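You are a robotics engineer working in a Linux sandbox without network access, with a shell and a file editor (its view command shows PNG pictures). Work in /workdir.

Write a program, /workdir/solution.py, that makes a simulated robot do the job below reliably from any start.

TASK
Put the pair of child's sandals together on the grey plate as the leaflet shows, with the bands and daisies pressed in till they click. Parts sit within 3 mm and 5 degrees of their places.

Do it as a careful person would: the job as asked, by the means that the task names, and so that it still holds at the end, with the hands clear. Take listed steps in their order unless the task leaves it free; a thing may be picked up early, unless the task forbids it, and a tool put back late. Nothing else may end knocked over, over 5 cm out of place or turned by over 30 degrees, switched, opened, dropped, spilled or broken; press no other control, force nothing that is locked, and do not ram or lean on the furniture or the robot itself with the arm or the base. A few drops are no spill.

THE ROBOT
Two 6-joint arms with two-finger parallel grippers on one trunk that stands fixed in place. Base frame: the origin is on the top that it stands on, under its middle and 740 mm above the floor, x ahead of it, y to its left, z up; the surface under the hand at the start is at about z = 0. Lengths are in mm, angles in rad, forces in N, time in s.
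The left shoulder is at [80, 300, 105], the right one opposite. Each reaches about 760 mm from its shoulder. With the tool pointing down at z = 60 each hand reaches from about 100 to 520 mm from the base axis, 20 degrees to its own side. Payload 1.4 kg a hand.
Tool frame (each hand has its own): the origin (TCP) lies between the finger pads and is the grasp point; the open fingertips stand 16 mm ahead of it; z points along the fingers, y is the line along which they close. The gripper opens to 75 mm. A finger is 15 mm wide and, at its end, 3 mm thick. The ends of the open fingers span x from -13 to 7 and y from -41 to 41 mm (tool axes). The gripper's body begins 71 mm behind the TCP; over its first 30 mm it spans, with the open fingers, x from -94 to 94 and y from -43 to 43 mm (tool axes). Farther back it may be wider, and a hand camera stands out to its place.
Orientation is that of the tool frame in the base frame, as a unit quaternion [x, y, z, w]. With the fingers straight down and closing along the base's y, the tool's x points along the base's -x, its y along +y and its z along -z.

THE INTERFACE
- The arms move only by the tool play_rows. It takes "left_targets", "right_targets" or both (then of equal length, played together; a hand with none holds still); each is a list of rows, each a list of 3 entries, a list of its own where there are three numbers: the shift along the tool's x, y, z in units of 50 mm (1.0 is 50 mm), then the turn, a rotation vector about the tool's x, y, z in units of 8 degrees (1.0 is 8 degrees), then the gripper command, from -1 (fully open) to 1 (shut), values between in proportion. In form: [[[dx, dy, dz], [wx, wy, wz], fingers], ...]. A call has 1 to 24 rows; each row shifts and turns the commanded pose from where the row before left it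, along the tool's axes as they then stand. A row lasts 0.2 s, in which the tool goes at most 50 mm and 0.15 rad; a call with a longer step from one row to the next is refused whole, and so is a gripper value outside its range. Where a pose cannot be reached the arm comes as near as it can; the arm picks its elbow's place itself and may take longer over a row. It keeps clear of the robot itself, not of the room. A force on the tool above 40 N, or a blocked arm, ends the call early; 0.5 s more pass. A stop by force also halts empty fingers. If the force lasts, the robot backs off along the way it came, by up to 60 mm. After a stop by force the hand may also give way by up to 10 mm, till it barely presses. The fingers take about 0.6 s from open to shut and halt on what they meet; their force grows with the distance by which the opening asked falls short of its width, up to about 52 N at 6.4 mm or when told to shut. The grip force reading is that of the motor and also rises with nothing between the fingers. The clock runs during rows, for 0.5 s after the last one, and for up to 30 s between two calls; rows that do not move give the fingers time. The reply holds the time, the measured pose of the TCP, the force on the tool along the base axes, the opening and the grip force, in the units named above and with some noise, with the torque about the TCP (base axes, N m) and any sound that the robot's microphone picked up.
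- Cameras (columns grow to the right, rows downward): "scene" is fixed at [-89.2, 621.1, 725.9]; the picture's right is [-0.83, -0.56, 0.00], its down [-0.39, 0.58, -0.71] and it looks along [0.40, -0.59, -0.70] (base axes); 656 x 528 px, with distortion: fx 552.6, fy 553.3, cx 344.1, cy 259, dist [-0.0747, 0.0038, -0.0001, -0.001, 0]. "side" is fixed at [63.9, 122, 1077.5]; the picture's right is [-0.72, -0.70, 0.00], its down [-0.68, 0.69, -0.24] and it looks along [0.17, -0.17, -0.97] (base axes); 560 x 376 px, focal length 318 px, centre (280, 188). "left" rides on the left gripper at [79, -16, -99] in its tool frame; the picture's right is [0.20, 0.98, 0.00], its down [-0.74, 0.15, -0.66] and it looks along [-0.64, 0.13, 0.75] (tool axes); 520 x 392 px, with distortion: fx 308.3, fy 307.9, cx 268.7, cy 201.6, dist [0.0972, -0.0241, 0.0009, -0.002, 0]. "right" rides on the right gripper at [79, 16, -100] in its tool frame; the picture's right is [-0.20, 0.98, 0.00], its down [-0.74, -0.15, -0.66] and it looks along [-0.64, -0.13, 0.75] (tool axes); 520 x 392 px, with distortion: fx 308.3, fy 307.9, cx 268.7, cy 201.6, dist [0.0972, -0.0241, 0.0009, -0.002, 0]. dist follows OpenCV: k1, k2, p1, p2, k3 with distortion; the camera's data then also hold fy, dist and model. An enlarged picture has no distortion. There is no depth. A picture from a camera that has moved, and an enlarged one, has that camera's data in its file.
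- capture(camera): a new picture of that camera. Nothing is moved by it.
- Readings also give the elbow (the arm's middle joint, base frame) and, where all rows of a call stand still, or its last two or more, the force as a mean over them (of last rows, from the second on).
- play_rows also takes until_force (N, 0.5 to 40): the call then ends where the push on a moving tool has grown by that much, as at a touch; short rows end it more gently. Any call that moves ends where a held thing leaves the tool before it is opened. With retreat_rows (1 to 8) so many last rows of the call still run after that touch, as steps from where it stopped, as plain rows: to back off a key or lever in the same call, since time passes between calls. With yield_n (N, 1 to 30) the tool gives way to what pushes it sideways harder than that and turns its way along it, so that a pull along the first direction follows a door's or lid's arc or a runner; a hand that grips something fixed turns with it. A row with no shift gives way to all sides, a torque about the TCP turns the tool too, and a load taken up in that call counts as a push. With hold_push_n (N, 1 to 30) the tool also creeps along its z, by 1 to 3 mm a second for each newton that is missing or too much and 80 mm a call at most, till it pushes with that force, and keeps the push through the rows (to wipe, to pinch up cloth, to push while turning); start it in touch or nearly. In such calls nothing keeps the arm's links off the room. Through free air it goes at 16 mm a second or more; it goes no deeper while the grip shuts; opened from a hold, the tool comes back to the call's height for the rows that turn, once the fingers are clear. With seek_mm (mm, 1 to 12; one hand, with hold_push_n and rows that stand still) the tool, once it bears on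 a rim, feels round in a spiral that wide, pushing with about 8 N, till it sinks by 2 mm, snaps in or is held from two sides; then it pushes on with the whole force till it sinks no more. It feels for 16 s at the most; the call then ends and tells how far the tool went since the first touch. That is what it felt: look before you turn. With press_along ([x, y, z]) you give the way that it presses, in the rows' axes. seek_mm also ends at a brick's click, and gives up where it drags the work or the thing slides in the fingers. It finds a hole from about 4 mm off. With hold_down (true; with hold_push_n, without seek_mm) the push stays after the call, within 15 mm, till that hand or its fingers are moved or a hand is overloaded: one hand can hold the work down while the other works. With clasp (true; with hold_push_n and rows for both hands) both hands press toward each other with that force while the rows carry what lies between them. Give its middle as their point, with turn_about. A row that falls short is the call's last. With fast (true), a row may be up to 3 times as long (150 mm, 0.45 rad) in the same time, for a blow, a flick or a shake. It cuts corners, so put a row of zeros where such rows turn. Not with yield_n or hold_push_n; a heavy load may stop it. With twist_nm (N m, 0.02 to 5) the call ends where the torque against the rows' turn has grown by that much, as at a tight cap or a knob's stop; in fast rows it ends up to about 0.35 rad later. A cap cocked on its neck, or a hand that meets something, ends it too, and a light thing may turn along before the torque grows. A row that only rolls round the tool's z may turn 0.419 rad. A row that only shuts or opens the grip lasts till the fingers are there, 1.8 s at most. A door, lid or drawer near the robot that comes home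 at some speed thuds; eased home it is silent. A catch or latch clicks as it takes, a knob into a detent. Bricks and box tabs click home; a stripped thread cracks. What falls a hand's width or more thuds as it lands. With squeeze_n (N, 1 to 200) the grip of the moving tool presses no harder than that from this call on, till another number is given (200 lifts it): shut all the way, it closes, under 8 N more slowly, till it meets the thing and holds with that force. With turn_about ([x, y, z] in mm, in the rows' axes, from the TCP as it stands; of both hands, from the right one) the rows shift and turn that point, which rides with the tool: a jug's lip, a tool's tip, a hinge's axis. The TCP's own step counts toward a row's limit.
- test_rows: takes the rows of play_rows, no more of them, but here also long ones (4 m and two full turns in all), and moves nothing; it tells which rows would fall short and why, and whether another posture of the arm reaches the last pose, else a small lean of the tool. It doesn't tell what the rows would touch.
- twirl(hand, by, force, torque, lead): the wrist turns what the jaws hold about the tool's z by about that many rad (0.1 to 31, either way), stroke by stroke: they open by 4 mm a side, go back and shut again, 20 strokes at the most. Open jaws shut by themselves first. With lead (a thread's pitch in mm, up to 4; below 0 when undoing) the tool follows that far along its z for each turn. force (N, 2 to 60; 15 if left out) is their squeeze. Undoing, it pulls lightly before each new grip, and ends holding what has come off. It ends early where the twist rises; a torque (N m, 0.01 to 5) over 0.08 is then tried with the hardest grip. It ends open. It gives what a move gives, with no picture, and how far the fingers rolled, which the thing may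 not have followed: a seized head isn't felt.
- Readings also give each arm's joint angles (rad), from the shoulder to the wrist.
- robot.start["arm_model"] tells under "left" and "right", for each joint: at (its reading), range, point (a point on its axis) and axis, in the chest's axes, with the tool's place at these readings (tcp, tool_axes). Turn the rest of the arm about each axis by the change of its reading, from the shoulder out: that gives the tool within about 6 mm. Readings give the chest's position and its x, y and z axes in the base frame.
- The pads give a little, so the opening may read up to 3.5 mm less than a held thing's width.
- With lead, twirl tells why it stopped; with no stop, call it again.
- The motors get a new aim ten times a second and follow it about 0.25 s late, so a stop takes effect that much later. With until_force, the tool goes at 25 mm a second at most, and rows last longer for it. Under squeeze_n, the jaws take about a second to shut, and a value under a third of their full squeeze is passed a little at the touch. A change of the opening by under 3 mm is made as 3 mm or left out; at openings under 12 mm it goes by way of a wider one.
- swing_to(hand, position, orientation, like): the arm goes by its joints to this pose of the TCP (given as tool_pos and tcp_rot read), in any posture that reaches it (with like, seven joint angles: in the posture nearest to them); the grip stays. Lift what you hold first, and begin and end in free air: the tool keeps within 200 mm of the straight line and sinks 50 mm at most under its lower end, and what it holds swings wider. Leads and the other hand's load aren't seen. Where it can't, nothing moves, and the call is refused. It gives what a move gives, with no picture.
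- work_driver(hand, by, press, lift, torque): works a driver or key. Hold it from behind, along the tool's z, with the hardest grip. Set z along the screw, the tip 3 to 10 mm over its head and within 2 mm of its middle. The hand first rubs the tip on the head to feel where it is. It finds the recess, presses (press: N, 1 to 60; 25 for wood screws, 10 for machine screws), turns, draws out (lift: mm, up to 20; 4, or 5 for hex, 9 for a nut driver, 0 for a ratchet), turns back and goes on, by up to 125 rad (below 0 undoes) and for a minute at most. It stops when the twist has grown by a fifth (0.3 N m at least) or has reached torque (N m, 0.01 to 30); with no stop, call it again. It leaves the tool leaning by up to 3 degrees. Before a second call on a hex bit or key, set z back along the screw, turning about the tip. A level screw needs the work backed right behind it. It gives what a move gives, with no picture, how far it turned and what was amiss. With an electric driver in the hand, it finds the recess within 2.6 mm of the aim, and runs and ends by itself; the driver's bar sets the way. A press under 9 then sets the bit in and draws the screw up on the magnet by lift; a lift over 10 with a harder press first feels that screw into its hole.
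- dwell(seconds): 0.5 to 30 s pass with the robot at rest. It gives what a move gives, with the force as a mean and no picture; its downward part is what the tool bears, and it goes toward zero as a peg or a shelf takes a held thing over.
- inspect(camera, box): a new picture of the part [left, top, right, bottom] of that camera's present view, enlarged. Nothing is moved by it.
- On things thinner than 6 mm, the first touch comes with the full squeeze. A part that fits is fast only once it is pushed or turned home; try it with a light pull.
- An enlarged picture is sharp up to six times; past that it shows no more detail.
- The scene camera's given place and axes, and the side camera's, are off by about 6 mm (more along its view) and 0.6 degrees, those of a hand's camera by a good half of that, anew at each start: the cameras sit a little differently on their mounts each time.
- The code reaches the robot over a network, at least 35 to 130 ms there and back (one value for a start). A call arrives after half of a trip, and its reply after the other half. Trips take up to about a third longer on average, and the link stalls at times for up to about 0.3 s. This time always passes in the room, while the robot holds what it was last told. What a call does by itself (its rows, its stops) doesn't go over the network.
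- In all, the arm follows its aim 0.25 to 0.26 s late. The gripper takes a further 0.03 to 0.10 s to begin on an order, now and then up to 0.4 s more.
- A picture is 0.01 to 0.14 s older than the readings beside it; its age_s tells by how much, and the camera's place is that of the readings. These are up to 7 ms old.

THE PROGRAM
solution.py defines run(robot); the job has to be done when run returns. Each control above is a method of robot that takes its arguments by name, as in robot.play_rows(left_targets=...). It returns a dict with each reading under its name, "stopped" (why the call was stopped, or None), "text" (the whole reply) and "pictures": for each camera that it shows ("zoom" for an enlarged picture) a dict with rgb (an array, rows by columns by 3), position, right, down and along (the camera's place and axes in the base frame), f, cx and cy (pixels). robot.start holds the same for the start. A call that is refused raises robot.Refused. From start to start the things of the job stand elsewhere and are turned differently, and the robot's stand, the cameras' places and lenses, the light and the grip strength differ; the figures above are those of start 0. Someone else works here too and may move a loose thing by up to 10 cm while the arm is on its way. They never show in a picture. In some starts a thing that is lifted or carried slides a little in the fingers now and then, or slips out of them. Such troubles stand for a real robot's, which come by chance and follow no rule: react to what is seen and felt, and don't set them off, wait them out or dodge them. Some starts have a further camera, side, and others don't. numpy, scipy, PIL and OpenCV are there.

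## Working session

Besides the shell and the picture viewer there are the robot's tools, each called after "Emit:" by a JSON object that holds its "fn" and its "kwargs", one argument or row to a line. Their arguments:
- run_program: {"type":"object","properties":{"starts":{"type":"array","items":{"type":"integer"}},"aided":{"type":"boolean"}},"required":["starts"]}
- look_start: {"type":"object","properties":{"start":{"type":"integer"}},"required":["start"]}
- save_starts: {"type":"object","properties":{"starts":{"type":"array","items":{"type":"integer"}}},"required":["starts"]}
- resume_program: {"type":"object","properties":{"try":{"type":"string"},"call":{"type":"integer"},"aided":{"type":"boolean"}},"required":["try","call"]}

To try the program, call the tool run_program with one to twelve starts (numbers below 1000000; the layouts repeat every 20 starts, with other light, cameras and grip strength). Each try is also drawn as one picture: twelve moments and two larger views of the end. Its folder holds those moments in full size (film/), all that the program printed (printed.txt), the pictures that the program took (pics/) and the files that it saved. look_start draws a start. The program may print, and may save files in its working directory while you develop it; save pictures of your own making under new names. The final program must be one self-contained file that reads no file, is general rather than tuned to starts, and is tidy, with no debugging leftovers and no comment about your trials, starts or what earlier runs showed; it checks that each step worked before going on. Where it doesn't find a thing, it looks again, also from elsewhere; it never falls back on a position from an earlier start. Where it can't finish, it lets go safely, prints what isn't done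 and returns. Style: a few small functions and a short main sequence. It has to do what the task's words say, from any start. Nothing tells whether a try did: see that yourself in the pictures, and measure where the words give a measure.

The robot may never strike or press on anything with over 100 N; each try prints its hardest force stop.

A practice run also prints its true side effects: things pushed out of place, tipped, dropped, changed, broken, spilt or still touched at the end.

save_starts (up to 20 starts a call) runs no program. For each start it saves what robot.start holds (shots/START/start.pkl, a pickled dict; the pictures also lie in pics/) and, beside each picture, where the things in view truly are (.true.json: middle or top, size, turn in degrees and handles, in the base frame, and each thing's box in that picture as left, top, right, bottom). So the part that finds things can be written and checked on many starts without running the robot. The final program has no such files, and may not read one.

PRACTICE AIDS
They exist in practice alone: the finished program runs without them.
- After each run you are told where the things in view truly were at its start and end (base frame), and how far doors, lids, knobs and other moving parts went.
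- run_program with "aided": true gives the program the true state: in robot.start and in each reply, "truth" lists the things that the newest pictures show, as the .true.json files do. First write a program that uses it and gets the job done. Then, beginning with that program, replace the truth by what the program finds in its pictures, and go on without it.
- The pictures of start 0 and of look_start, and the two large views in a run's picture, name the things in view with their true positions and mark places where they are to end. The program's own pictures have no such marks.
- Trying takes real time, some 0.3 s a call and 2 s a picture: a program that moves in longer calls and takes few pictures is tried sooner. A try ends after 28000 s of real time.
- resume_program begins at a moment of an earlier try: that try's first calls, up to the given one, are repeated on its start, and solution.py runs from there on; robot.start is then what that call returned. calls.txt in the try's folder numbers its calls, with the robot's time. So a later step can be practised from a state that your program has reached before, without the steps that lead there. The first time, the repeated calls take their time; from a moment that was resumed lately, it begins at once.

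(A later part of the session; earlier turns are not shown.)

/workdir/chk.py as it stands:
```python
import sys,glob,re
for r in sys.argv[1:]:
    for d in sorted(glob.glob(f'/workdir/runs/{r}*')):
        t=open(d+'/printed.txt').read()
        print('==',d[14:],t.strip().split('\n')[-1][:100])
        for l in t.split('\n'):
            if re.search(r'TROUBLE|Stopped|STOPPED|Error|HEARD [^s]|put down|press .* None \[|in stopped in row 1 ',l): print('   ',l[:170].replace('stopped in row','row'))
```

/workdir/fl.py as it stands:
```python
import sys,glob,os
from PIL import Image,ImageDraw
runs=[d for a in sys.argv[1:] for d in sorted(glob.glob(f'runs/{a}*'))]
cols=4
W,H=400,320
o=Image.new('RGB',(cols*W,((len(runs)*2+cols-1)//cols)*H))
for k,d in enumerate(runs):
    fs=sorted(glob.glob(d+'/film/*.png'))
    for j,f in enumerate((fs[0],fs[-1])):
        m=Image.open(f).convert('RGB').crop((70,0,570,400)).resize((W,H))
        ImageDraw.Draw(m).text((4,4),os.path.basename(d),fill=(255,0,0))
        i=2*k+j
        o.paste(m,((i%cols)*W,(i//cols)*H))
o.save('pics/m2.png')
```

```bash
cd /workdir && python chk.py 053; python fl.py 053; sed -n '/SANDAL/,$p' runs/053_start104/printed.txt | cut -c1-200 | sed 's/\[0.0, 0.0, 0.0, 0.0, 0.0, 0.0\]//g' | head -30
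```

```text
== 053_start100 clicks 8 troubles 0 errors 0 heard []
== 053_start101 clicks 8 troubles 0 errors 0 heard []
== 053_start102 clicks 8 troubles 1 errors 0 heard []
    [905] TROUBLE it is not where it should be None
== 053_start103 clicks 8 troubles 0 errors 0 heard []
    [834] put down [ 312. -249.   17.   -2.  -27.   12.]
== 053_start104 clicks 8 troubles 0 errors 0 heard []
== 053_start106 clicks 8 troubles 0 errors 0 heard []
== 053_start107 clicks 8 troubles 0 errors 0 heard []
== 053_start108 clicks 8 troubles 0 errors 0 heard []
== 053_start110 clicks 8 troubles 4 errors 0 heard []
    [147] put down [153. -53.   0.   0.   0. -87.]
    [737] TROUBLE it is not where it should be None
    [760] TROUBLE the fingers missed it None
    [806] TROUBLE the fingers missed it None
    [962] TROUBLE the fingers missed it None
== 053_start112 clicks 8 troubles 0 errors 0 heard []
== 053_start113 clicks 8 troubles 0 errors 0 heard []
== 053_start115 clicks 8 troubles 0 errors 0 heard []
[917] SANDAL left left [-1.4 -2.1  0.  -0.   0.  -0.1]
[921] way left 2
[922]  refine 156 plate 0.89/21  | footbed 0.91/80  | instep 0.86/111  | middle 0.92/41  | toe 0.50/0 
[922] SANDAL left left [-1.7 -2.1 -0.  -0.  -0.  -0. ]
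[925]  refine 157 plate 0.88/19  | footbed 0.80/66  | instep 0.86/106  | middle 0.94/55  | toe 0.50/0 
[925] SANDAL left left [-1.8 -2.1  0.  -0.  -0.   0. ]
[929] grip left 57.1
[930]  refine 158 plate 0.86/16  | footbed 0.71/43  | instep 0.93/108  | middle 0.96/66  | toe 0.50/0 
[930] SANDAL left left [-1.7 -1.9  0.  -0.  -0.   0.2]
[931]  refine 159 plate 0.86/16  | footbed 0.72/44  | instep 0.92/107  | middle 0.96/66  | toe 0.50/0 
[931] SANDAL left left [-1.6 -1.9 -0.  -0.  -0.   0.2]
[932]  refine 160 plate 0.86/16  | footbed 0.72/44  | instep 0.91/106  | middle 0.96/66  | toe 0.50/0 
[932] SANDAL left left [-1.6 -1.9  0.   0.  -0.   0.2]
[933]  refine 161 plate 0.86/16  | footbed 0.72/44  | instep 0.90/106  | middle 0.96/66  | toe 0.50/0 
[933] SANDAL left left [-1.6 -1.9  0.   0.  -0.   0.3]
[939]  refine 162 plate 0.91/72  | footbed 0.92/97  | instep 0.75/108  | middle 0.84/130  | toe 0.81/80 
[939] SANDAL left left [-1.1 -2.3 -0.   0.  -0.   0.1]
[943]  refine 163 plate 0.89/21  | footbed 0.91/81  | instep 0.87/114  | middle 0.94/56  | toe 0.50/0 
[943] SANDAL left left [-1.5 -1.8  0.   0.  -0.   0.4]
[946]  refine 164 plate 0.88/18  | footbed 0.81/70  | instep 0.85/104  | middle 0.96/64  | toe 0.50/0 
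[946] SANDAL left left [-1.7 -1.8  0.   0.  -0.   0.4]
[950] grip left 57.4
[951]  refine 165 plate 0.86/16  | footbed 0.72/44  | instep 0.89/106  | middle 0.96/64  | toe 0.50/0 
[951] SANDAL left left [-1.5 -1.9  0.   0.  -0.   0.3]
[952]  refine 166 plate 0.86/16  | footbed 0.72/44  | instep 0.91/109  | middle 0.96/64  | toe 0.50/0 
[952] SANDAL left left [-1.5 -1.9  0.   0.  -0.   0.3]
[953]  refine 167 plate 0.86/16  | footbed 0.72/44  | instep 0.91/109  | middle 0.96/64  | toe 0.50/0 
[953] SANDAL left left [-1.5 -1.9  0.   0.  -0.   0.4]
[954]  refine 168 plate 0.86/16  | footbed 0.72/44  | instep 0.89/106  | middle 0.96/64  | toe 0.50/0 
[954] SANDAL left left [-1.5 -1.9  0.   0.  -0.   0.4]
```

View /workdir/pics/m2.png

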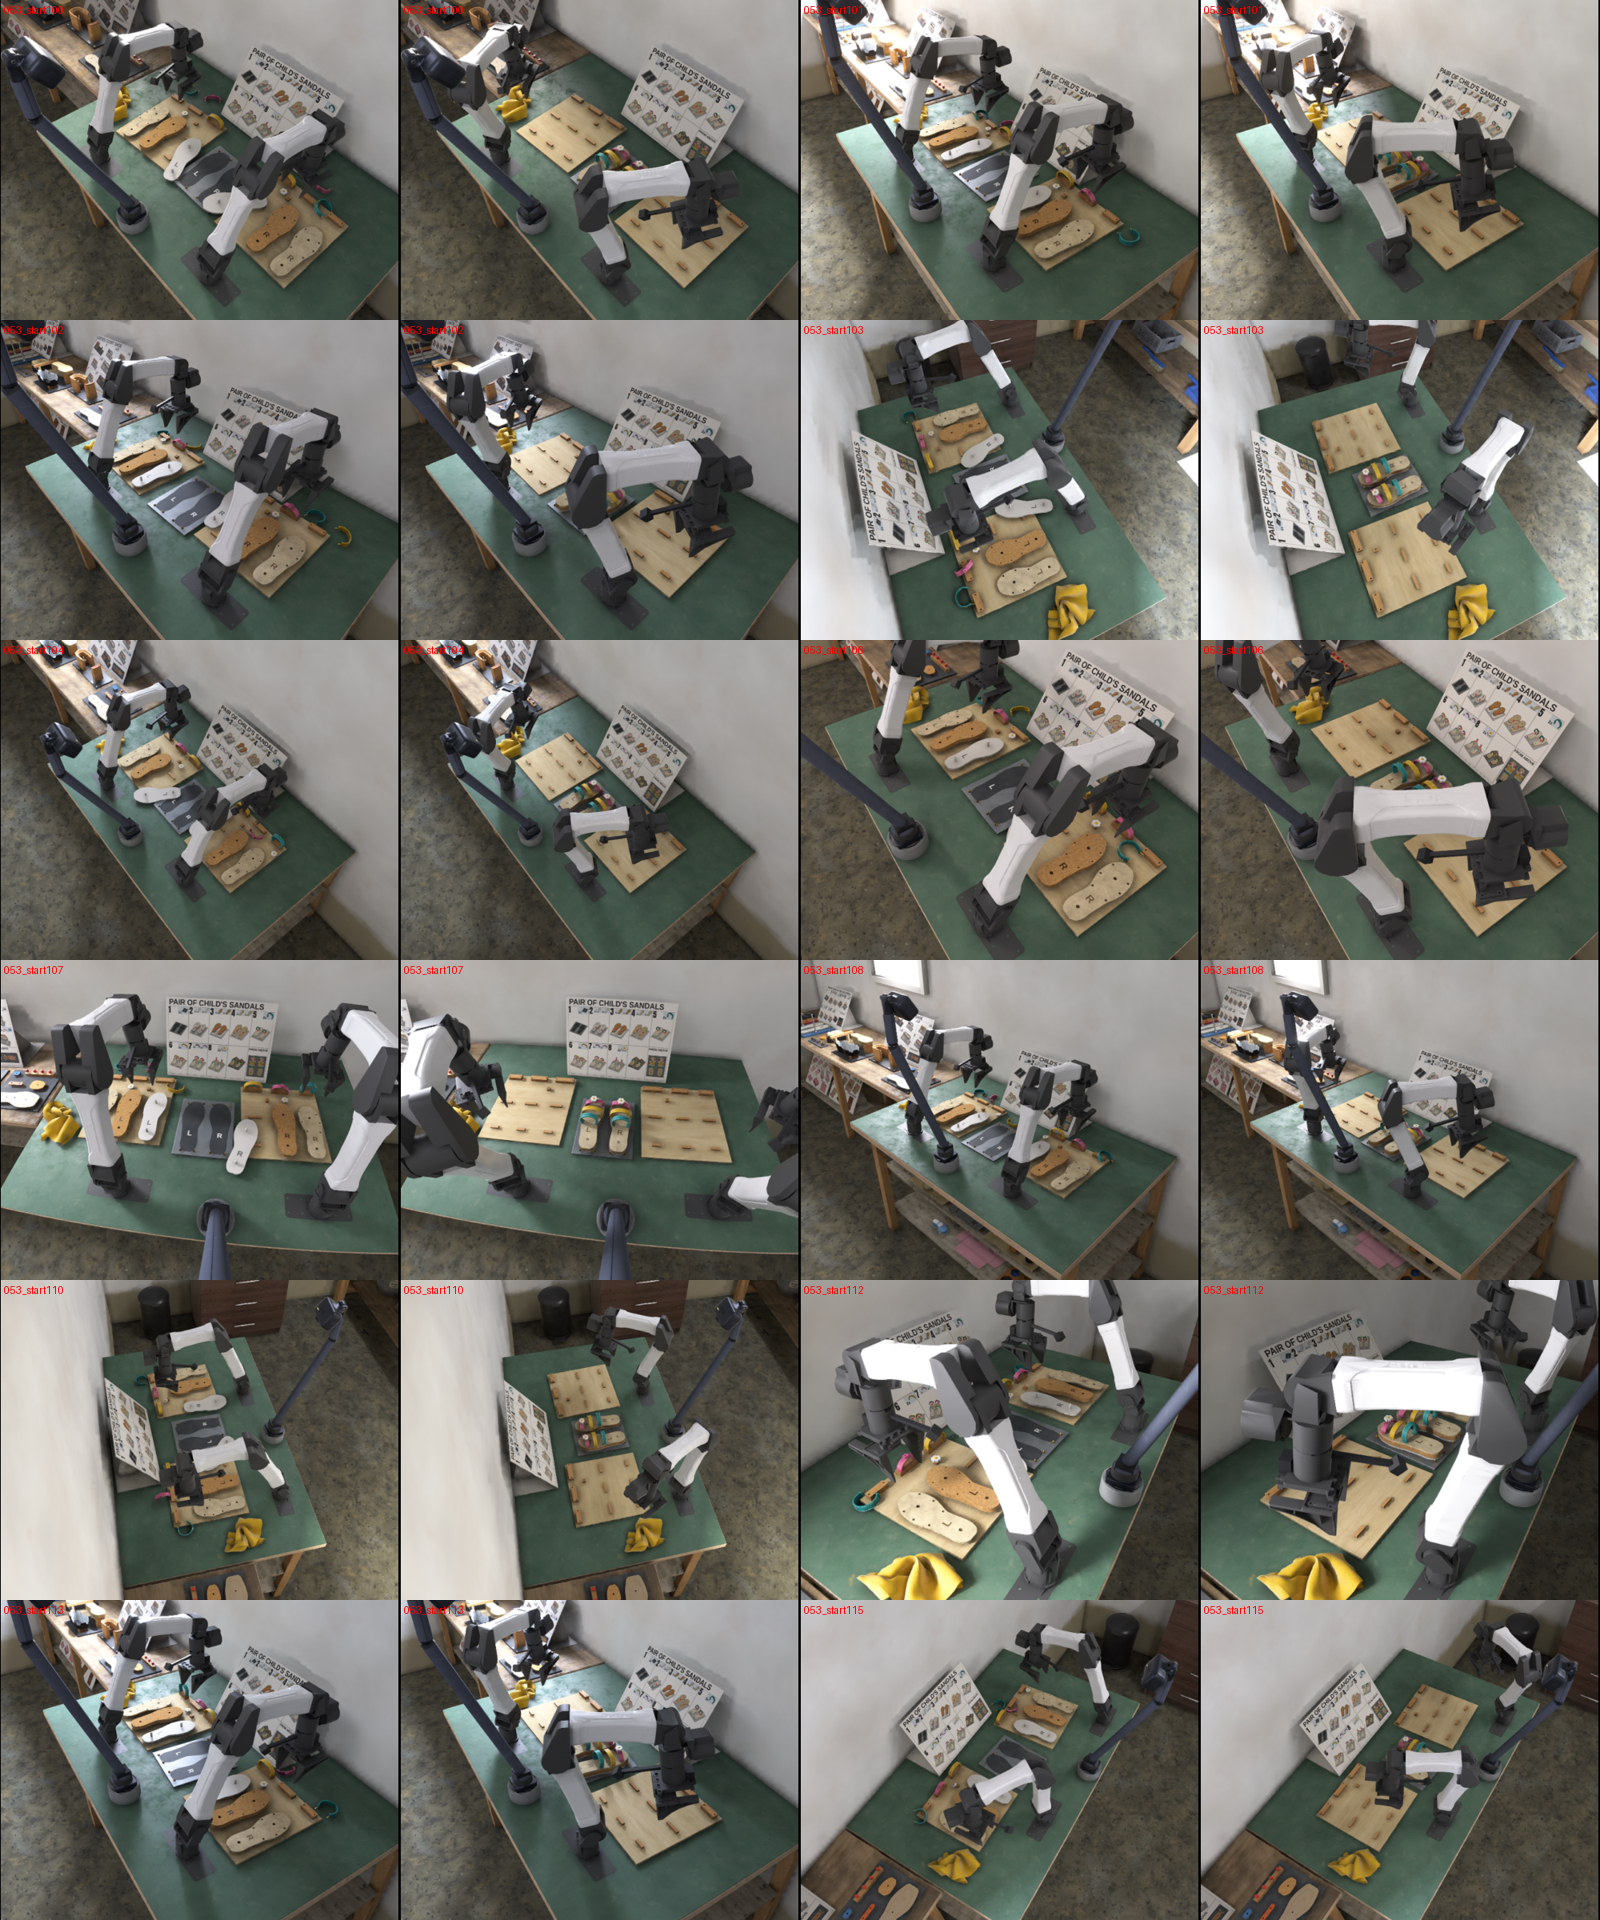

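```bash
cd /workdir && grep -n -E "pick|TROUBLE|grip|closed in|closing|put down|hand over|checkpoint" runs/053_start110/printed.txt | sed -n '/toe/,$p' | cut -c1-190 | head -60; cat src/i_plan.py
```

```text
312:== checkpoint 727 (10, 'toe', 'left') t=859
313:[728] pick toe left left [-0.   0.  21.7] 16.0 tilt 23.0 at [541. 222.  16.   7.   5.  86.] skew [0. 0. 0.] cost 0.4
315:[737] TROUBLE it is not where it should be None
316:[747] pick toe left left [  2.18 -16.82  18.9 ] 3.15 tilt 13.0 at [544. 210.  16.  67.  97. -69.] skew [ 12.89   0.   -22.33] cost 0.55
319:[755] closed in [-12.09   2.67  16.35   6.08   2.21   0.11] stopped in row 2 (left hand): the force on the tool changed by as much as was asked; the commanded pose now lies on the row's 
320:[757] grip left width 0.0 for 3.15 force 8.9
321:[760] TROUBLE the fingers missed it None
322:[770] pick toe left left [  3.87 -29.77   6.79] 3.15 tilt 34.0 at [546. 211.  14.  94. -62.  62.] skew [8.91 0.   8.91] cost 0.55
325:[779]   closing [15.99  0.58  1.5   0.45 -5.05 -0.15]
326:[781]   closing [-6.85 -2.04 -2.08 -1.2   1.56  0.31]
327:[783] closed in [-6.85 -2.04 -2.08 -1.2   1.56  0.31] None
328:[785] grip left width 6.7 for 3.15 force 39.0
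330:[790] hand over [-0.   0.  21.7] 16.0 [340.  48. 130.  34. -63.  67.]
334:[800] closed in [ -59.   -102.77   21.32  -14.14    4.28   -6.59] stopped in row 2 (right hand): the force on the tool changed by as much as was asked; the commanded pose now lies on the
335:[802] grip right width 0.7 for 16.0 force 0.2
336:[806] TROUBLE the fingers missed it None
338:[817] hand over [-0.   0.  21.7] 16.0 [ 364.   84.  156.   36. -103.   81.]
341:[832] closed in [ 0.59 -0.99  0.26 -0.11  0.22 -0.09] None
342:[834] grip right width 15.2 for 16.0 force 26.4
369:== checkpoint 885 (11, 'toe', 'right') t=1081
370:[886] pick toe right right [ 0.   0.  21.7] 16.0 tilt 15.0 at [ 495. -359.   22.   -0.   -0.    2.] skew [0. 0. 0.] cost 0.4
373:[895] closed in [-0.63 -0.35  0.14  0.03 -0.03  0.17] None
374:[897] grip right width 15.5 for 16.0 force 27.6
402:== checkpoint 944 (12, 'daisy', 'left') t=1148
403:[945] pick daisy left left [0. 0. 3.] 23.0 tilt 16.0 at [ 459.   95.   13.    1.    1. -179.] skew [0. 0. 0.] cost 0.0
407:[957] closed in [  8.08   1.22  12.26  -1.25 -10.24   0.22] None
408:[959] grip left width 0.0 for 23.0 force 4.2
409:[962] TROUBLE the fingers missed it None
410:[974] pick daisy left left [0. 0. 3.] 23.0 tilt 5.0 at [458.  99.   9. -21.  16.  -8.] skew [ -0.     0.   -12.61] cost 0.5
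413:[985] closed in [-0.4  -0.41 -0.36  0.25 -0.19 -0.14] None
414:[987] grip left width 22.9 for 23.0 force 27.6
457:== checkpoint 1070 (13, 'daisy', 'right') t=1296
458:[1071] pick daisy right right [0. 0. 3.] 23.0 tilt 8.0 at [ 451. -298.   16.  -12.   41.   -6.] skew [0. 0. 0.] cost 0.0
461:[1081] closed in [-0.03  0.62  0.27  0.06 -0.08 -0.05] None
462:[1083] grip right width 22.9 for 23.0 force 26.7


# ---------------------------------------------------------------- choosing how to hold a part

STAND_OFF = 35
SYMMETRY = {'daisy': 6, **dict.fromkeys(BANDS, 2), **dict.fromkeys(SOLES, 1)}
ENTRY = {'tread': 8, 'cork': 19, 'footbed': 5, 'daisy': DAISY_PEG, **dict.fromkeys(BANDS, PEG_LENGTH)}
PARTED = {'instep': 10, 'middle': 10, 'toe': 6, 'daisy': 0}
UP = np.array([0, 0, 1.])
SKEWS = [(shift(z=12) @ nudge((0, 0, 0, x, 0, z)) @ shift(z=-12), cost)
         for turns, cost in (([(0, 0)], 0), (circle(.22, 8), 1.6), (circle(.45, 12), 5)) for x, z in turns]


def grips(kind, side):
    """Where fingers may close on a part: place, closing axis, approach, depth in the hand, width, opening, cost, fit for pressing."""
    if kind in SOLES:
        closing, lowest = (-.1 * SIDE[side], 1, 0), {'tread': .7, 'cork': 3, 'footbed': -1}[kind]
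        for x, rise in itertools.product((-34, -46), (0, 1.5, 3)):
            yield (x, SIDE[side] * (6.6 + .1 * x), lowest + rise), closing, -UP, TIP, 55.7, 71, .4 * rise - .005 * x, True
    elif kind == 'daisy':
        for k, (depth, opening, cost) in itertools.product(range(6), ((11, 38, 0), (13, 38, .3), (13.5, 32, 2))):
            yield UP * DAISY_THICKNESS / 2, turn('z', k * np.pi / 6)[:3, 0], -UP, depth, DAISY_WIDTH, opening, cost + .2 * (k % 2), True
    else:
        line, normals = arch(kind, side, 13)
        across = np.cross((line[-1] - line[0]), UP)
        for place, normal in zip(line[1:-1], normals[1:-1]):
            for depth, opening, cost in ((7, 31, .4), (11, 31, .65), (12.5, 24, 2)):
                yield place, across, -normal, depth, BAND_WIDTH, opening, cost + .03 * abs(place[1]), abs(place[1]) < 12
            for depth, opening, cost in ((11, 21, .55), (14, 21, .7), (17, 15, 3)):
                yield place, normal, (1, 0, 0), depth, BAND_WALL, opening, cost, False


def in_the_way(points, width, opening):
    """Whether points, given in the tool's frame, lie where the fingers come in or close."""
    x, y, z = np.moveaxis(points, -1, 0)
    front, back, thick = [np.interp(z, FINGER[::-1, 0], FINGER[::-1, k]) for k in (1, 2, 4)]
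    beside = (abs(y) > max(width / 2 + 1.8, 6.5)) & (abs(y) < opening / 2 + thick + 2.5)
    return ((beside & (z < TIP + 1.5) & (x < front + 1.5) & (x > back - 1.5)) | (z < -55)).any(-1)


class Grasps:
    """All ways to hold a part: the tool's poses in the part's frame, with the openings to come and to leave with."""

    def __init__(self, body):
        leans = np.arange(-24, 25, 8) if body.kind in SOLES else np.arange(-180, 180, 15)
        turns = (turn('y', leans * DEGREE)[:, None] @ turn('z', np.array([0, np.pi]))).reshape(-1, 4, 4)
        found = []
        for place, closing, approach, depth, width, opening, cost, presses in grips(body.kind, body.side):
            y = unit(np.array(closing, float))
            x = unit(np.cross(y, approach))
            poses = frame(np.c_[x, y, np.cross(x, y)], place) @ turns @ shift(z=-depth)
            for T, points in zip(poses, apply(inv(poses), some(body.shape.cloud, 500))):
                if body.kind not in BANDS or not in_the_way(points, width, opening):
                    stand_off = max(STAND_OFF, TIP + 12 - points[abs(points[:, 0] + 5) < 22, 2].min())
                    found.append((T, shift(z=-stand_off), width, opening, cost, presses, place))
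        self.poses, self.back, self.widths, self.openings, self.costs, self.presses, self.places = map(np.array, zip(*found))
        self.before, self.releases = self.poses @ self.back, np.maximum(self.openings - 5, self.widths + 6)


def difficulty(arm, relief, poses, openings, rise, steepest, reserve=.06, before=None):
    """What speaks against tool poses, from which the tool also has to draw back and to rise; infinite if much."""
    ways = [arm.angles(T) for T in (poses, poses @ shift(z=-STAND_OFF) if before is None else before, shift(z=rise) @ poses)]
    spare, tilt = np.min([arm.slack(angles) for angles in ways], 0), np.arccos(np.clip(-poses[:, 2, 2], -1, 1))
    costs = np.full(len(poses), np.inf)
    for opening in np.unique(openings):
        i = np.flatnonzero((spare > reserve) & (tilt < steepest * DEGREE) & (openings == opening) & ~folded(arm.side, ways[0]))
        for angles in ways[:2]:
            i = i[clear_of([relief], arm_balls(arm, angles[i], opening))]
        tips = gripper_balls(arm.side, poses[i], opening)[0][0]
        narrow = sum((tips[..., 2] < relief.under(tips, radius)).any(-1) for radius in (3, 5))
        stretched = ramp(np.min([angles[i, 2] for angles in ways], 0), .9, .45) ** 2
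        costs[i] = (tilt[i] / (.7 * steepest * DEGREE)) ** 2 + .04 / spare[i] + .5 * narrow + 2.5 * stretched
    return costs


class Planner:
    """Finds the grasps by which one part gets from where it is into its place; after each setback, somewhat other ones."""

    def __init__(self, rig, body, goal, relief, setbacks):
        self.arms, self.body, self.relief, self.grasps, self.setbacks = rig.arms, body, relief, Grasps(body), setbacks
        self.goals = goal @ turn('z', np.arange(SYMMETRY[body.kind]) * 2 * np.pi / SYMMETRY[body.kind])
        usable = np.flatnonzero(self.grasps.presses)
        self.fitting = {side: np.full(len(self.grasps.poses), np.inf) for side in SIDE}
        for side in SIDE:
            self.fitting[side][usable] = self.fit_costs(side, self.grasps.poses[usable], usable).min(0)

    def fit_costs(self, side, poses, i, raised=2, steepest=46, reserve=.08):
        """For each of the part's equal places, what speaks against setting it in with these grasps."""
        limits = self.grasps.releases[i], ENTRY[self.body.kind] + 25, steepest, reserve
        return np.array([difficulty(self.arms[side], self.relief, shift(z=raised) @ goal @ poses, *limits)
                         for goal in self.goals]) + self.grasps.costs[i]

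    def pick_costs(self, side, T, skew=np.eye(4)):
        grasps, poses = self.grasps, T @ self.grasps.poses @ skew
        return difficulty(self.arms[side], self.relief, poses, grasps.openings, 30, 85, before=poses @ grasps.back) + grasps.costs

    def nearest_goal(self, side, held, i):
        """Which of the equal places suits a part that is held so, or None."""
        costs = self.fit_costs(side, held[None], [i], 4, 58, .03)[:, 0]
        return int(costs.argmin()) if self.grasps.presses[i] and np.isfinite(costs.min()) else None

    def meeting(self, giver, held, i, j):
        """A pose of the part in free air at which the other hand can take it with grasp j, or None."""
        random, n = np.random.default_rng(self.setbacks), 2500
        poses = frame(Rotation.random(n, random).as_matrix(), random.uniform((220, -100, 120), (400, 100, 230), (n, 3)))
        giving, taking = self.arms[giver], self.arms[other(giver)]
        ways = [(arm, arm.angles(poses @ G), self.grasps.openings[k]) for arm, G, k in (
            (giving, held, i), (giving, held @ shift(z=-STAND_OFF), i), (taking, self.grasps.poses[j], j), (taking, self.grasps.before[j], j))]
        spare = np.min([arm.slack(angles) for arm, angles, _ in ways], 0)
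        against_white = (poses @ self.grasps.poses[j] @ taking.mount.T)[:, 2, 2] * (self.body.kind == 'daisy')
        for k in np.argsort(poses[:, 2, 3] / 600 - np.minimum(spare, .35) + .1 * against_white)[:12]:
            balls = [arm_balls(arm, angles[k:k + 1], opening) for arm, angles, opening in ways]
            if (spare[k] > .1 and not any(folded(arm.side, angles[k]) for arm, angles, _ in ways)
                    and all(clear_of([self.relief], groups, 12)[0] for groups in balls)
                    and clear_of([Balls((centres[0], radius) for centres, radius in balls[0])], balls[2])[0]):
                return poses[k]
        return None

    def takeovers(self, giver, held, i, costs, tries):
        """The grasps of the other hand, the cheapest first, that leave room for the giving one, each with a meeting."""
        grasps, taker = self.grasps, other(giver)
        giving = Balls(gripper_balls(giver, held, grasps.openings[i]) + gripper_balls(giver, held, grasps.widths[i]))
        facing = grasps.poses[:, :3, 2] @ held[:3, 2]
        apart = (facing < .5) & ((length(grasps.places - grasps.places[i]) > 16) | (self.body.kind == 'daisy'))
        order = np.flatnonzero(apart & np.isfinite(costs))
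        order = order[np.argsort(costs[order] + np.random.default_rng(self.setbacks).random(len(order)) * bool(self.setbacks))]
        for room, j in itertools.product((1, -1), order[:tries]):
            way = (grasps.poses[[j]], grasps.widths[j]), (between(grasps.before[j], grasps.poses[j], 4), grasps.openings[j])
            if all(clear_of([giving], gripper_balls(taker, *stage), room).all() for stage in way):
                meeting = self.meeting(giver, held, i, j)
                if meeting is not None:
                    yield j, meeting

    def handover(self, giver, held, i, twice=True):
        """The other hand's grasp and the meeting, on the way to a grasp that sets the part in; or None."""
        taker = other(giver)
        for step in self.takeovers(giver, held, i, self.fitting[taker], 40):
            return step
        away = np.random.default_rng(0).random(len(self.grasps.costs)) + self.grasps.presses * (self.body.kind in BANDS)
        for j, meeting in itertools.islice(self.takeovers(giver, held, i, away, 200 * twice), 12):
            if self.handover(taker, self.grasps.poses[j], j, False):
                return j, meeting
        return None

    def pick(self, shunned=()):
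        """The hand and the grasp to pick the part up with, and how much askew to come if there is no room to come straight.

        Only a small part that lies loose may be taken askew: pegs that stand in holes would jam."""
        sole, T = self.body.kind in SOLES, self.body.pose.T
        skews = SKEWS[:1] if sole or (T[2, 2] > .95 and T[2, 3] > 15) else SKEWS
        costs = {side: np.array([self.pick_costs(side, T, skew) + cost for skew, cost in skews]) for side in SIDE}
        for side, i in shunned:
            costs[side] += 2 * (length(self.grasps.poses[:, :3, 3] - self.grasps.poses[i, :3, 3]) < 6)
        picks = sorted((cost + min(self.fitting[side][i], 4 + 4 * sole), side, i)
                       for side in SIDE for i, cost in enumerate(costs[side].min(0)) if np.isfinite(cost))
        if not picks:
            raise Trouble('no grasp reaches it')
        side, i = next(((side, i) for twice, (_, side, i) in itertools.product((False, True), picks[:80])
                        if sole or np.isfinite(self.fitting[side][i]) or self.handover(side, self.grasps.poses[i], i, twice)), picks[0][1:])
        return side, i, SKEWS[costs[side][:, i].argmin()][0]

    def pressing(self):
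        """The hand to push the part down with, and its pose around the crown.

        A loose band leans over if the soft wrist swerves. So the wrist belongs right over the fingertips,
        and these side by side across the band."""
        grid = itertools.product(range(-24, 25, 2), (0, -3, 3, -7, 7, -12, 12, -18, 18), range(0, 360, 30))
        sideways, forward, roll = np.array(list(grid)).T * DEGREE
        leans = frame(self.goals[0, :3, :3]) @ turn('y', forward) @ turn('x', np.pi + sideways) @ turn('z', roll)
        touches = leans @ shift(x=np.clip(50 * leans[:, 2, 0], -5, 5), z=-TIP)
        crown, options = apply(self.body.pose.T, self.body.shape.crown), []
        for side, arm in self.arms.items():
            poses = shift(*crown) @ touches
            wrists = (arm.base() @ links(side, np.nan_to_num(arm.angles(poses)))[3])[:, :2, 3]
            costs = difficulty(arm, self.relief, poses, np.full(len(poses), PARTED[self.body.kind]), 30, 35)
            costs += length(wrists - crown[:2]) / 15 + 8 * abs(forward) + 2 * abs(np.cos(roll))
            options.append((costs.min() + length(crown - arm.foot[:3, 3]) / 300, side, touches[costs.argmin()]))
        cost, side, touch = min(options)
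        if np.isinf(cost):
            raise Trouble('no hand reaches it')
        return side, touch

    def resting_place(self, side, held, i):
        """A low pose on an even spot at which to put the part down, if possible so that it can then be set in."""
        random, n, sole = np.random.default_rng(self.setbacks), 6000, self.body.kind in SOLES
        spins = turn('z', random.uniform(0, 2 * np.pi, (2, n)))
        lying = np.eye(4) if sole else turn('y', np.pi - random.uniform(0, 1, n)) @ spins[1] @ frame(held[:3, :3].T)
        poses = shift(*random.uniform((150, -330), (430, 330), (n, 2)).T) @ spins[0] @ lying
        points = apply(poses, some(self.body.shape.cloud, 150))
        ground, height = self.relief.under(points, 5 if sole else 20), points[..., 2].mean(1) - points[..., 2].min(1)
        poses[:, 2, 3] += (ground - points[..., 2]).max(1)
        uneven = ground.max(1) - ground.mean(1) + 2 * np.maximum(ground.max(1) - 17, 0) + .3 * height
        order = np.argsort(uneven + 99 * (self.arms[side].slack(self.arms[side].angles(poses @ held)) < .06))[:400]
        costs = difficulty(self.arms[side], self.relief, shift(z=2) @ poses[order] @ held, self.grasps.openings[[i] * 400], 40, 85)
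        poses = poses[order[np.isfinite(costs)]]
        for T in poses[:150]:
            if any(np.isfinite(self.pick_costs(hand, shift(z=1) @ T) + self.fitting[hand]).any() for hand in SIDE):
                return T
        if not len(poses):
            raise Trouble('there is no room to put it down')
        return poses[0]
```

```bash
cd /workdir && sed -n '312,345p;402,414p' runs/053_start110/printed.txt | cut -c1-230; sed -n '750,757p;775,783p;790,801p;950,958p' runs/053_start110/calls.txt | cut -c1-200
```

```text
== checkpoint 727 (10, 'toe', 'left') t=859
[728] pick toe left left [-0.   0.  21.7] 16.0 tilt 23.0 at [541. 222.  16.   7.   5.  86.] skew [0. 0. 0.] cost 0.4
[734]  refine 121 toe 0.04/2 [0.3, -3.1, -0.1, 0.2, 0.1, -1.7]
[737] TROUBLE it is not where it should be None
[747] pick toe left left [  2.18 -16.82  18.9 ] 3.15 tilt 13.0 at [544. 210.  16.  67.  97. -69.] skew [ 12.89   0.   -22.33] cost 0.55
[751]  refine 122 toe 0.82/103 [-0.1, 1.4, -1.7, -1.6, -0.9, 0.4]
[754]  refine 123 toe 0.78/80 [0.6, -1.4, -1.1, -11.8, -1.8, -0.3]
[755] closed in [-12.09   2.67  16.35   6.08   2.21   0.11] stopped in row 2 (left hand): the force on the tool changed by as much as was asked; the commanded pose now lies on the row's line, as far along as the tool got
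[757] grip left width 0.0 for 3.15 force 8.9
[760] TROUBLE the fingers missed it None
[770] pick toe left left [  3.87 -29.77   6.79] 3.15 tilt 34.0 at [546. 211.  14.  94. -62.  62.] skew [8.91 0.   8.91] cost 0.55
[774]  refine 124 toe 0.93/150 [4.9, 1.6, 0.0, -0.2, 1.3, -0.1]
[777]  refine 125 toe 0.92/142 [1.8, -1.7, 0.2, -0.6, 0.0, -2.0]
[779]   closing [15.99  0.58  1.5   0.45 -5.05 -0.15]
[781]   closing [-6.85 -2.04 -2.08 -1.2   1.56  0.31]
[783] closed in [-6.85 -2.04 -2.08 -1.2   1.56  0.31] None
[785] grip left width 6.7 for 3.15 force 39.0
[790]  refine 126 toe 0.96/131 [0.6, 0.7, -3.7, -8.0, 2.2, -12.7]
[790] hand over [-0.   0.  21.7] 16.0 [340.  48. 130.  34. -63.  67.]
[792] way left 2
[795]  refine 127 toe 0.97/137 [-0.1, -0.3, -0.1, 0.1, -0.8, 0.5]
[799]  refine 128 toe 0.97/245 [-0.3, -0.8, -0.1, -0.7, -0.4, 0.9]
[800] closed in [ -59.   -102.77   21.32  -14.14    4.28   -6.59] stopped in row 2 (right hand): the force on the tool changed by as much as was asked; the commanded pose now lies on the row's line, as far along as the tool got
[802] grip right width 0.7 for 16.0 force 0.2
[806] TROUBLE the fingers missed it None
[817]  refine 129 toe 0.97/266 [-0.6, -1.9, 0.1, 1.0, -0.3, 0.9]
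[817] hand over [-0.   0.  21.7] 16.0 [ 364.   84.  156.   36. -103.   81.]
[826]  refine 130 toe 0.98/253 [0.2, -0.2, -0.1, -0.5, 0.3, 0.2]
[830]  refine 131 toe 0.96/242 [-0.3, 0.1, -0.4, -0.0, 0.1, -0.5]
[832] closed in [ 0.59 -0.99  0.26 -0.11  0.22 -0.09] None
[834] grip right width 15.2 for 16.0 force 26.4
[839]  refine 132 toe 0.95/201 [0.2, 1.7, 0.2, -0.3, -0.1, 0.5]
[846] way left 2
[848]  refine 133 toe 0.96/174 [-0.7, 0.8, 1.1, -0.2, -0.1, 0.1] | footbed 0.87/97 [0.9, 1.4, -0.9, 0.1, 0.2, 0.4] | instep 0.88/143  | middle 0.88/178 
== checkpoint 944 (12, 'daisy', 'left') t=1148
[945] pick daisy left left [0. 0. 3.] 23.0 tilt 16.0 at [ 459.   95.   13.    1.    1. -179.] skew [0. 0. 0.] cost 0.0
[952]  refine 154 daisy 0.42/54 [-1.4, 0.8, 0.7, -1.5, 5.5, 2.4]
[952]  refine 155 daisy 0.82/116 [-0.2, 0.1, 0.2, 0.0, 0.1, 0.0]
[955]  refine 156 daisy 0.85/111 [0.4, 0.2, 1.0, -0.2, 0.4, -0.1]
[957] closed in [  8.08   1.22  12.26  -1.25 -10.24   0.22] None
[959] grip left width 0.0 for 23.0 force 4.2
[962] TROUBLE the fingers missed it None
[974] pick daisy left left [0. 0. 3.] 23.0 tilt 5.0 at [458.  99.   9. -21.  16.  -8.] skew [ -0.     0.   -12.61] cost 0.5
[980]  refine 157 daisy 0.98/115 [-0.2, -0.2, 3.4, -0.7, -1.8, -0.3]
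[983]  refine 158 daisy 0.97/110 [1.0, 1.1, 1.5, -0.5, -0.3, 0.3]
[985] closed in [-0.4  -0.41 -0.36  0.25 -0.19 -0.14] None
[987] grip left width 22.9 for 23.0 force 27.6
750 897.6 s play_rows
751 897.7 s inspect
752 899.3 s play_rows
753 900.1 s play_rows
754 900.2 s inspect
755 901.6 s play_rows
756 903.0 s play_rows
757 903.9 s play_rows
775 930.7 s play_rows
776 931.5 s play_rows
777 931.6 s inspect
778 933.3 s play_rows
779 934.1 s play_rows
780 935.3 s play_rows
781 936.1 s play_rows
782 936.9 s play_rows
783 937.6 s play_rows
790 943.5 s inspect
791 945.3 s play_rows
792 946.1 s play_rows
793 947.1 s play_rows
794 947.2 s inspect
795 947.3 s inspect
796 959.5 s play_rows
797 971.2 s play_rows
798 971.3 s inspect
799 971.3 s inspect
800 972.9 s play_rows
801 974.7 s play_rows
950 1160.2 s play_rows
951 1160.3 s inspect
952 1160.5 s inspect
953 1162.8 s play_rows
954 1163.6 s play_rows
955 1163.7 s inspect
956 1164.7 s play_rows
957 1165.5 s play_rows
958 1167.5 s play_rows
```

```bash
cd /workdir && cat src/a_kin.py; cat mo.py | head -30; grep -n "def fetch" -A14 dev/tail.py
```

```text
"""Puts the pair of child's sandals together on the plate, in the order of the leaflet."""
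import contextlib
import functools
import itertools

import cv2
import numpy as np
from scipy.ndimage import gaussian_filter1d
from scipy.sparse.csgraph import dijkstra
from scipy.spatial import ConvexHull, cKDTree
from scipy.spatial.transform import Rotation

# ---------------------------------------------------------------- poses (4 x 4 matrices, mm and rad)

SIDE = {'left': 1, 'right': -1}
DEGREE = np.pi / 180


def frame(rotation=np.eye(3), position=(0, 0, 0)):
    rotation, position = np.asarray(rotation), np.asarray(position)
    T = np.zeros(np.broadcast_shapes(rotation.shape[:-2], position.shape[:-1]) + (4, 4))
    T[..., :3, :3], T[..., :3, 3], T[..., 3, 3] = rotation, position, 1
    return T


def shift(x=0., y=0., z=0.):
    return frame(position=np.stack(np.broadcast_arrays(x, y, z), -1))


def turn(axis, angle):
    i, j = {'x': (1, 2), 'y': (2, 0), 'z': (0, 1)}[axis]
    T = np.zeros(np.shape(angle) + (4, 4)) + np.eye(4)
    T[..., i, i] = T[..., j, j] = np.cos(angle)
    T[..., j, i] = np.sin(angle)
    T[..., i, j] = -T[..., j, i]
    return T


def inv(T):
    R = np.swapaxes(T[..., :3, :3], -1, -2)
    return frame(R, -(R @ T[..., :3, 3:])[..., 0])


def nudge(v):
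    return frame(Rotation.from_rotvec(np.array(v[3:], float)).as_matrix(), v[:3])


def six(T):
    """The shift and the rotation vector of a pose."""
    return np.r_[T[:3, 3], Rotation.from_matrix(T[:3, :3]).as_rotvec()]


def apply(T, points):
    points = np.asarray(points, float)
    return points @ np.swapaxes(T[..., :3, :3], -1, -2) + (T[..., None, :3, 3] if T.ndim > 2 else T[:3, 3])


def length(v):
    return np.linalg.norm(v, axis=-1)


def unit(v):
    return v / (length(v)[..., None] + 1e-12)


def twists(T):
    """How shifts and turns along a frame's own axes move things in the base frame."""
    R = T[:3, :3]
    return np.block([[R, np.cross(T[:3, 3], R.T).T], [np.zeros((3, 3)), R]])


# ---------------------------------------------------------------- the arms' kinematics

LIMITS = np.array([[-2.583, 3.019], [-1.535, 2.059], [0.40, 3.054], [-1.535, 1.535], [0.035, 3.106], [-2.059, 2.059]])
UPPER_ARM, FOREARM, WRIST, TIP = 264.05, (245., 60.), 74., 16.
FLANGE = shift(166.3, 0, -44) @ turn('y', np.pi / 2)
LIMB, LIMBS = 42, ((1, [(0, 0, 140), (0, 0, 200), (0, 0, 264)]), (2, [(x, 0, 60) for x in (50, 100, 150, 200, 245)]),
                   (3, [(40, 0, 30), (74, 0, 10), (74, 0, 55)]))
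STIFFNESS, FLEX = np.array([250, 420, 400, 13, 14, 12]) * 1000, .3
MASSES = ((1, (0, 0, 132), 1.), (2, (122, 0, 50), .8), (3, (50, 0, 0), .4), (4, (0, 0, 0), .35), (5, (70, 0, -10), .6))


def links(side, q):
    """The frames of the six joints and of the tool."""
    s, q = SIDE[side], np.moveaxis(q, -1, 0)
    steps = [shift(60, 300 * s, 105) @ turn('z', -s * q[0]), shift(20) @ turn('y', q[1]),
             shift(z=UPPER_ARM) @ turn('y', q[2] - np.pi / 2), shift(FOREARM[0], 0, FOREARM[1]) @ turn('y', q[3]),
             shift(WRIST) @ turn('z', s * (q[4] - np.pi / 2)), turn('x', -s * q[5]), FLANGE]
    return list(itertools.accumulate(steps, np.matmul))


def inverse(side, T):
    """The joint angles for tool poses; not a number where a pose is too far away."""
    s, F = SIDE[side], T @ inv(FLANGE)
    x, y, z = np.moveaxis(F[..., :3, 3] - (60, 300 * s, 105), -1, 0)
    azimuth = np.arctan2(y, x)
    R = turn('z', -azimuth) @ F
    pitch, yaw = np.arctan2(-R[..., 2, 0], R[..., 0, 0]), np.arcsin(np.clip(R[..., 1, 0], -1, 1))
    pitch = np.where(pitch < -np.pi / 2, pitch + 2 * np.pi, pitch)
    roll = np.arctan2(-R[..., 1, 2], R[..., 1, 1])
    out, up, fore = np.hypot(x, y) - 20 - WRIST * np.cos(pitch), z + WRIST * np.sin(pitch), np.hypot(*FOREARM)
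    c = (out ** 2 + up ** 2 - UPPER_ARM ** 2 - fore ** 2) / (2 * UPPER_ARM * fore)
    bend = np.arccos(np.where(abs(c) <= 1, c, np.nan))
    shoulder = np.arctan2(out, up) - np.arctan2(fore * np.sin(bend), UPPER_ARM + fore * c)
    elbow = bend + np.arctan2(FOREARM[1], FOREARM[0])
    return np.stack([-s * azimuth, shoulder, elbow, pitch - shoulder - elbow + np.pi / 2,
                     s * yaw + np.pi / 2, -s * roll], -1)


def slack(q):
    """How far the nearest joint is from its end."""
    return np.nan_to_num(np.minimum(q - LIMITS[:, 0], LIMITS[:, 1] - q).min(-1), nan=-1.)


def joint_twists(side, q):
    s = SIDE[side]
    axes = zip(links(side, q), (2, 1, 1, 1, 2, 0), (-s, 1, 1, 1, s, -s))
    return np.array([sign * np.r_[np.cross(T[:3, 3], T[:3, i]), T[:3, i]] for T, i, sign in axes]).T


def way_of_giving(side, q):
    """How the fingertips move for each mm by which a push from below lifts them."""
    J = joint_twists(side, q)
    moves = J[:3] + np.cross(J[3:].T, apply(links(side, q)[-1], (0, 0, TIP))).T
    x, y, z = moves @ (moves[2] / STIFFNESS)
    return np.r_[np.clip(np.array([x, y]) / (z + FLEX), -.5, .5), 1]


def weight_torques(side, q):
    frames, J = links(side, q), joint_twists(side, q)
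    torques = np.zeros(6)
    for k, centre, mass in MASSES:
        rise = J[2] + np.cross(J[3:].T, apply(frames[k], centre))[:, 2]
        torques[:k + 1] -= 0.00981 * mass * rise[:k + 1]
    return torques

import cv2,numpy as np,sys
run=sys.argv[1];I=[cv2.imread(f'/workdir/runs/{run}/r{int(n):03d}.jpg') for n in sys.argv[2:]]
T=[]
for n,i in zip(sys.argv[2:],I):
    for k in range(i.shape[1]//520):
        t=i[:,520*k:520*k+520].copy();cv2.putText(t,n,(5,20),0,.7,(0,255,255),2);T.append(t)
c=4 if len(T)>6 else 3 if len(T) in(3,5) else 2
T+=[T[0]*0]*(-len(T)%c)
cv2.imwrite('/workdir/pics/m.png',np.vstack([np.hstack(T[i:i+c]) for i in range(0,len(T),c)]))
44:def fetch(name,robot=None):
45-    with open(name,'rb') as f: u=_U(f);u.robot=robot;o=u.load()
46-    import gc
47-    for v in gc.get_objects():
48-        if type(v) is View: v.rgb=v.rgb.astype(np.float32)/np.float32(.85 if v.rgb.dtype==np.uint8 else 1)
49-    return o
50-DEBUG=False
```

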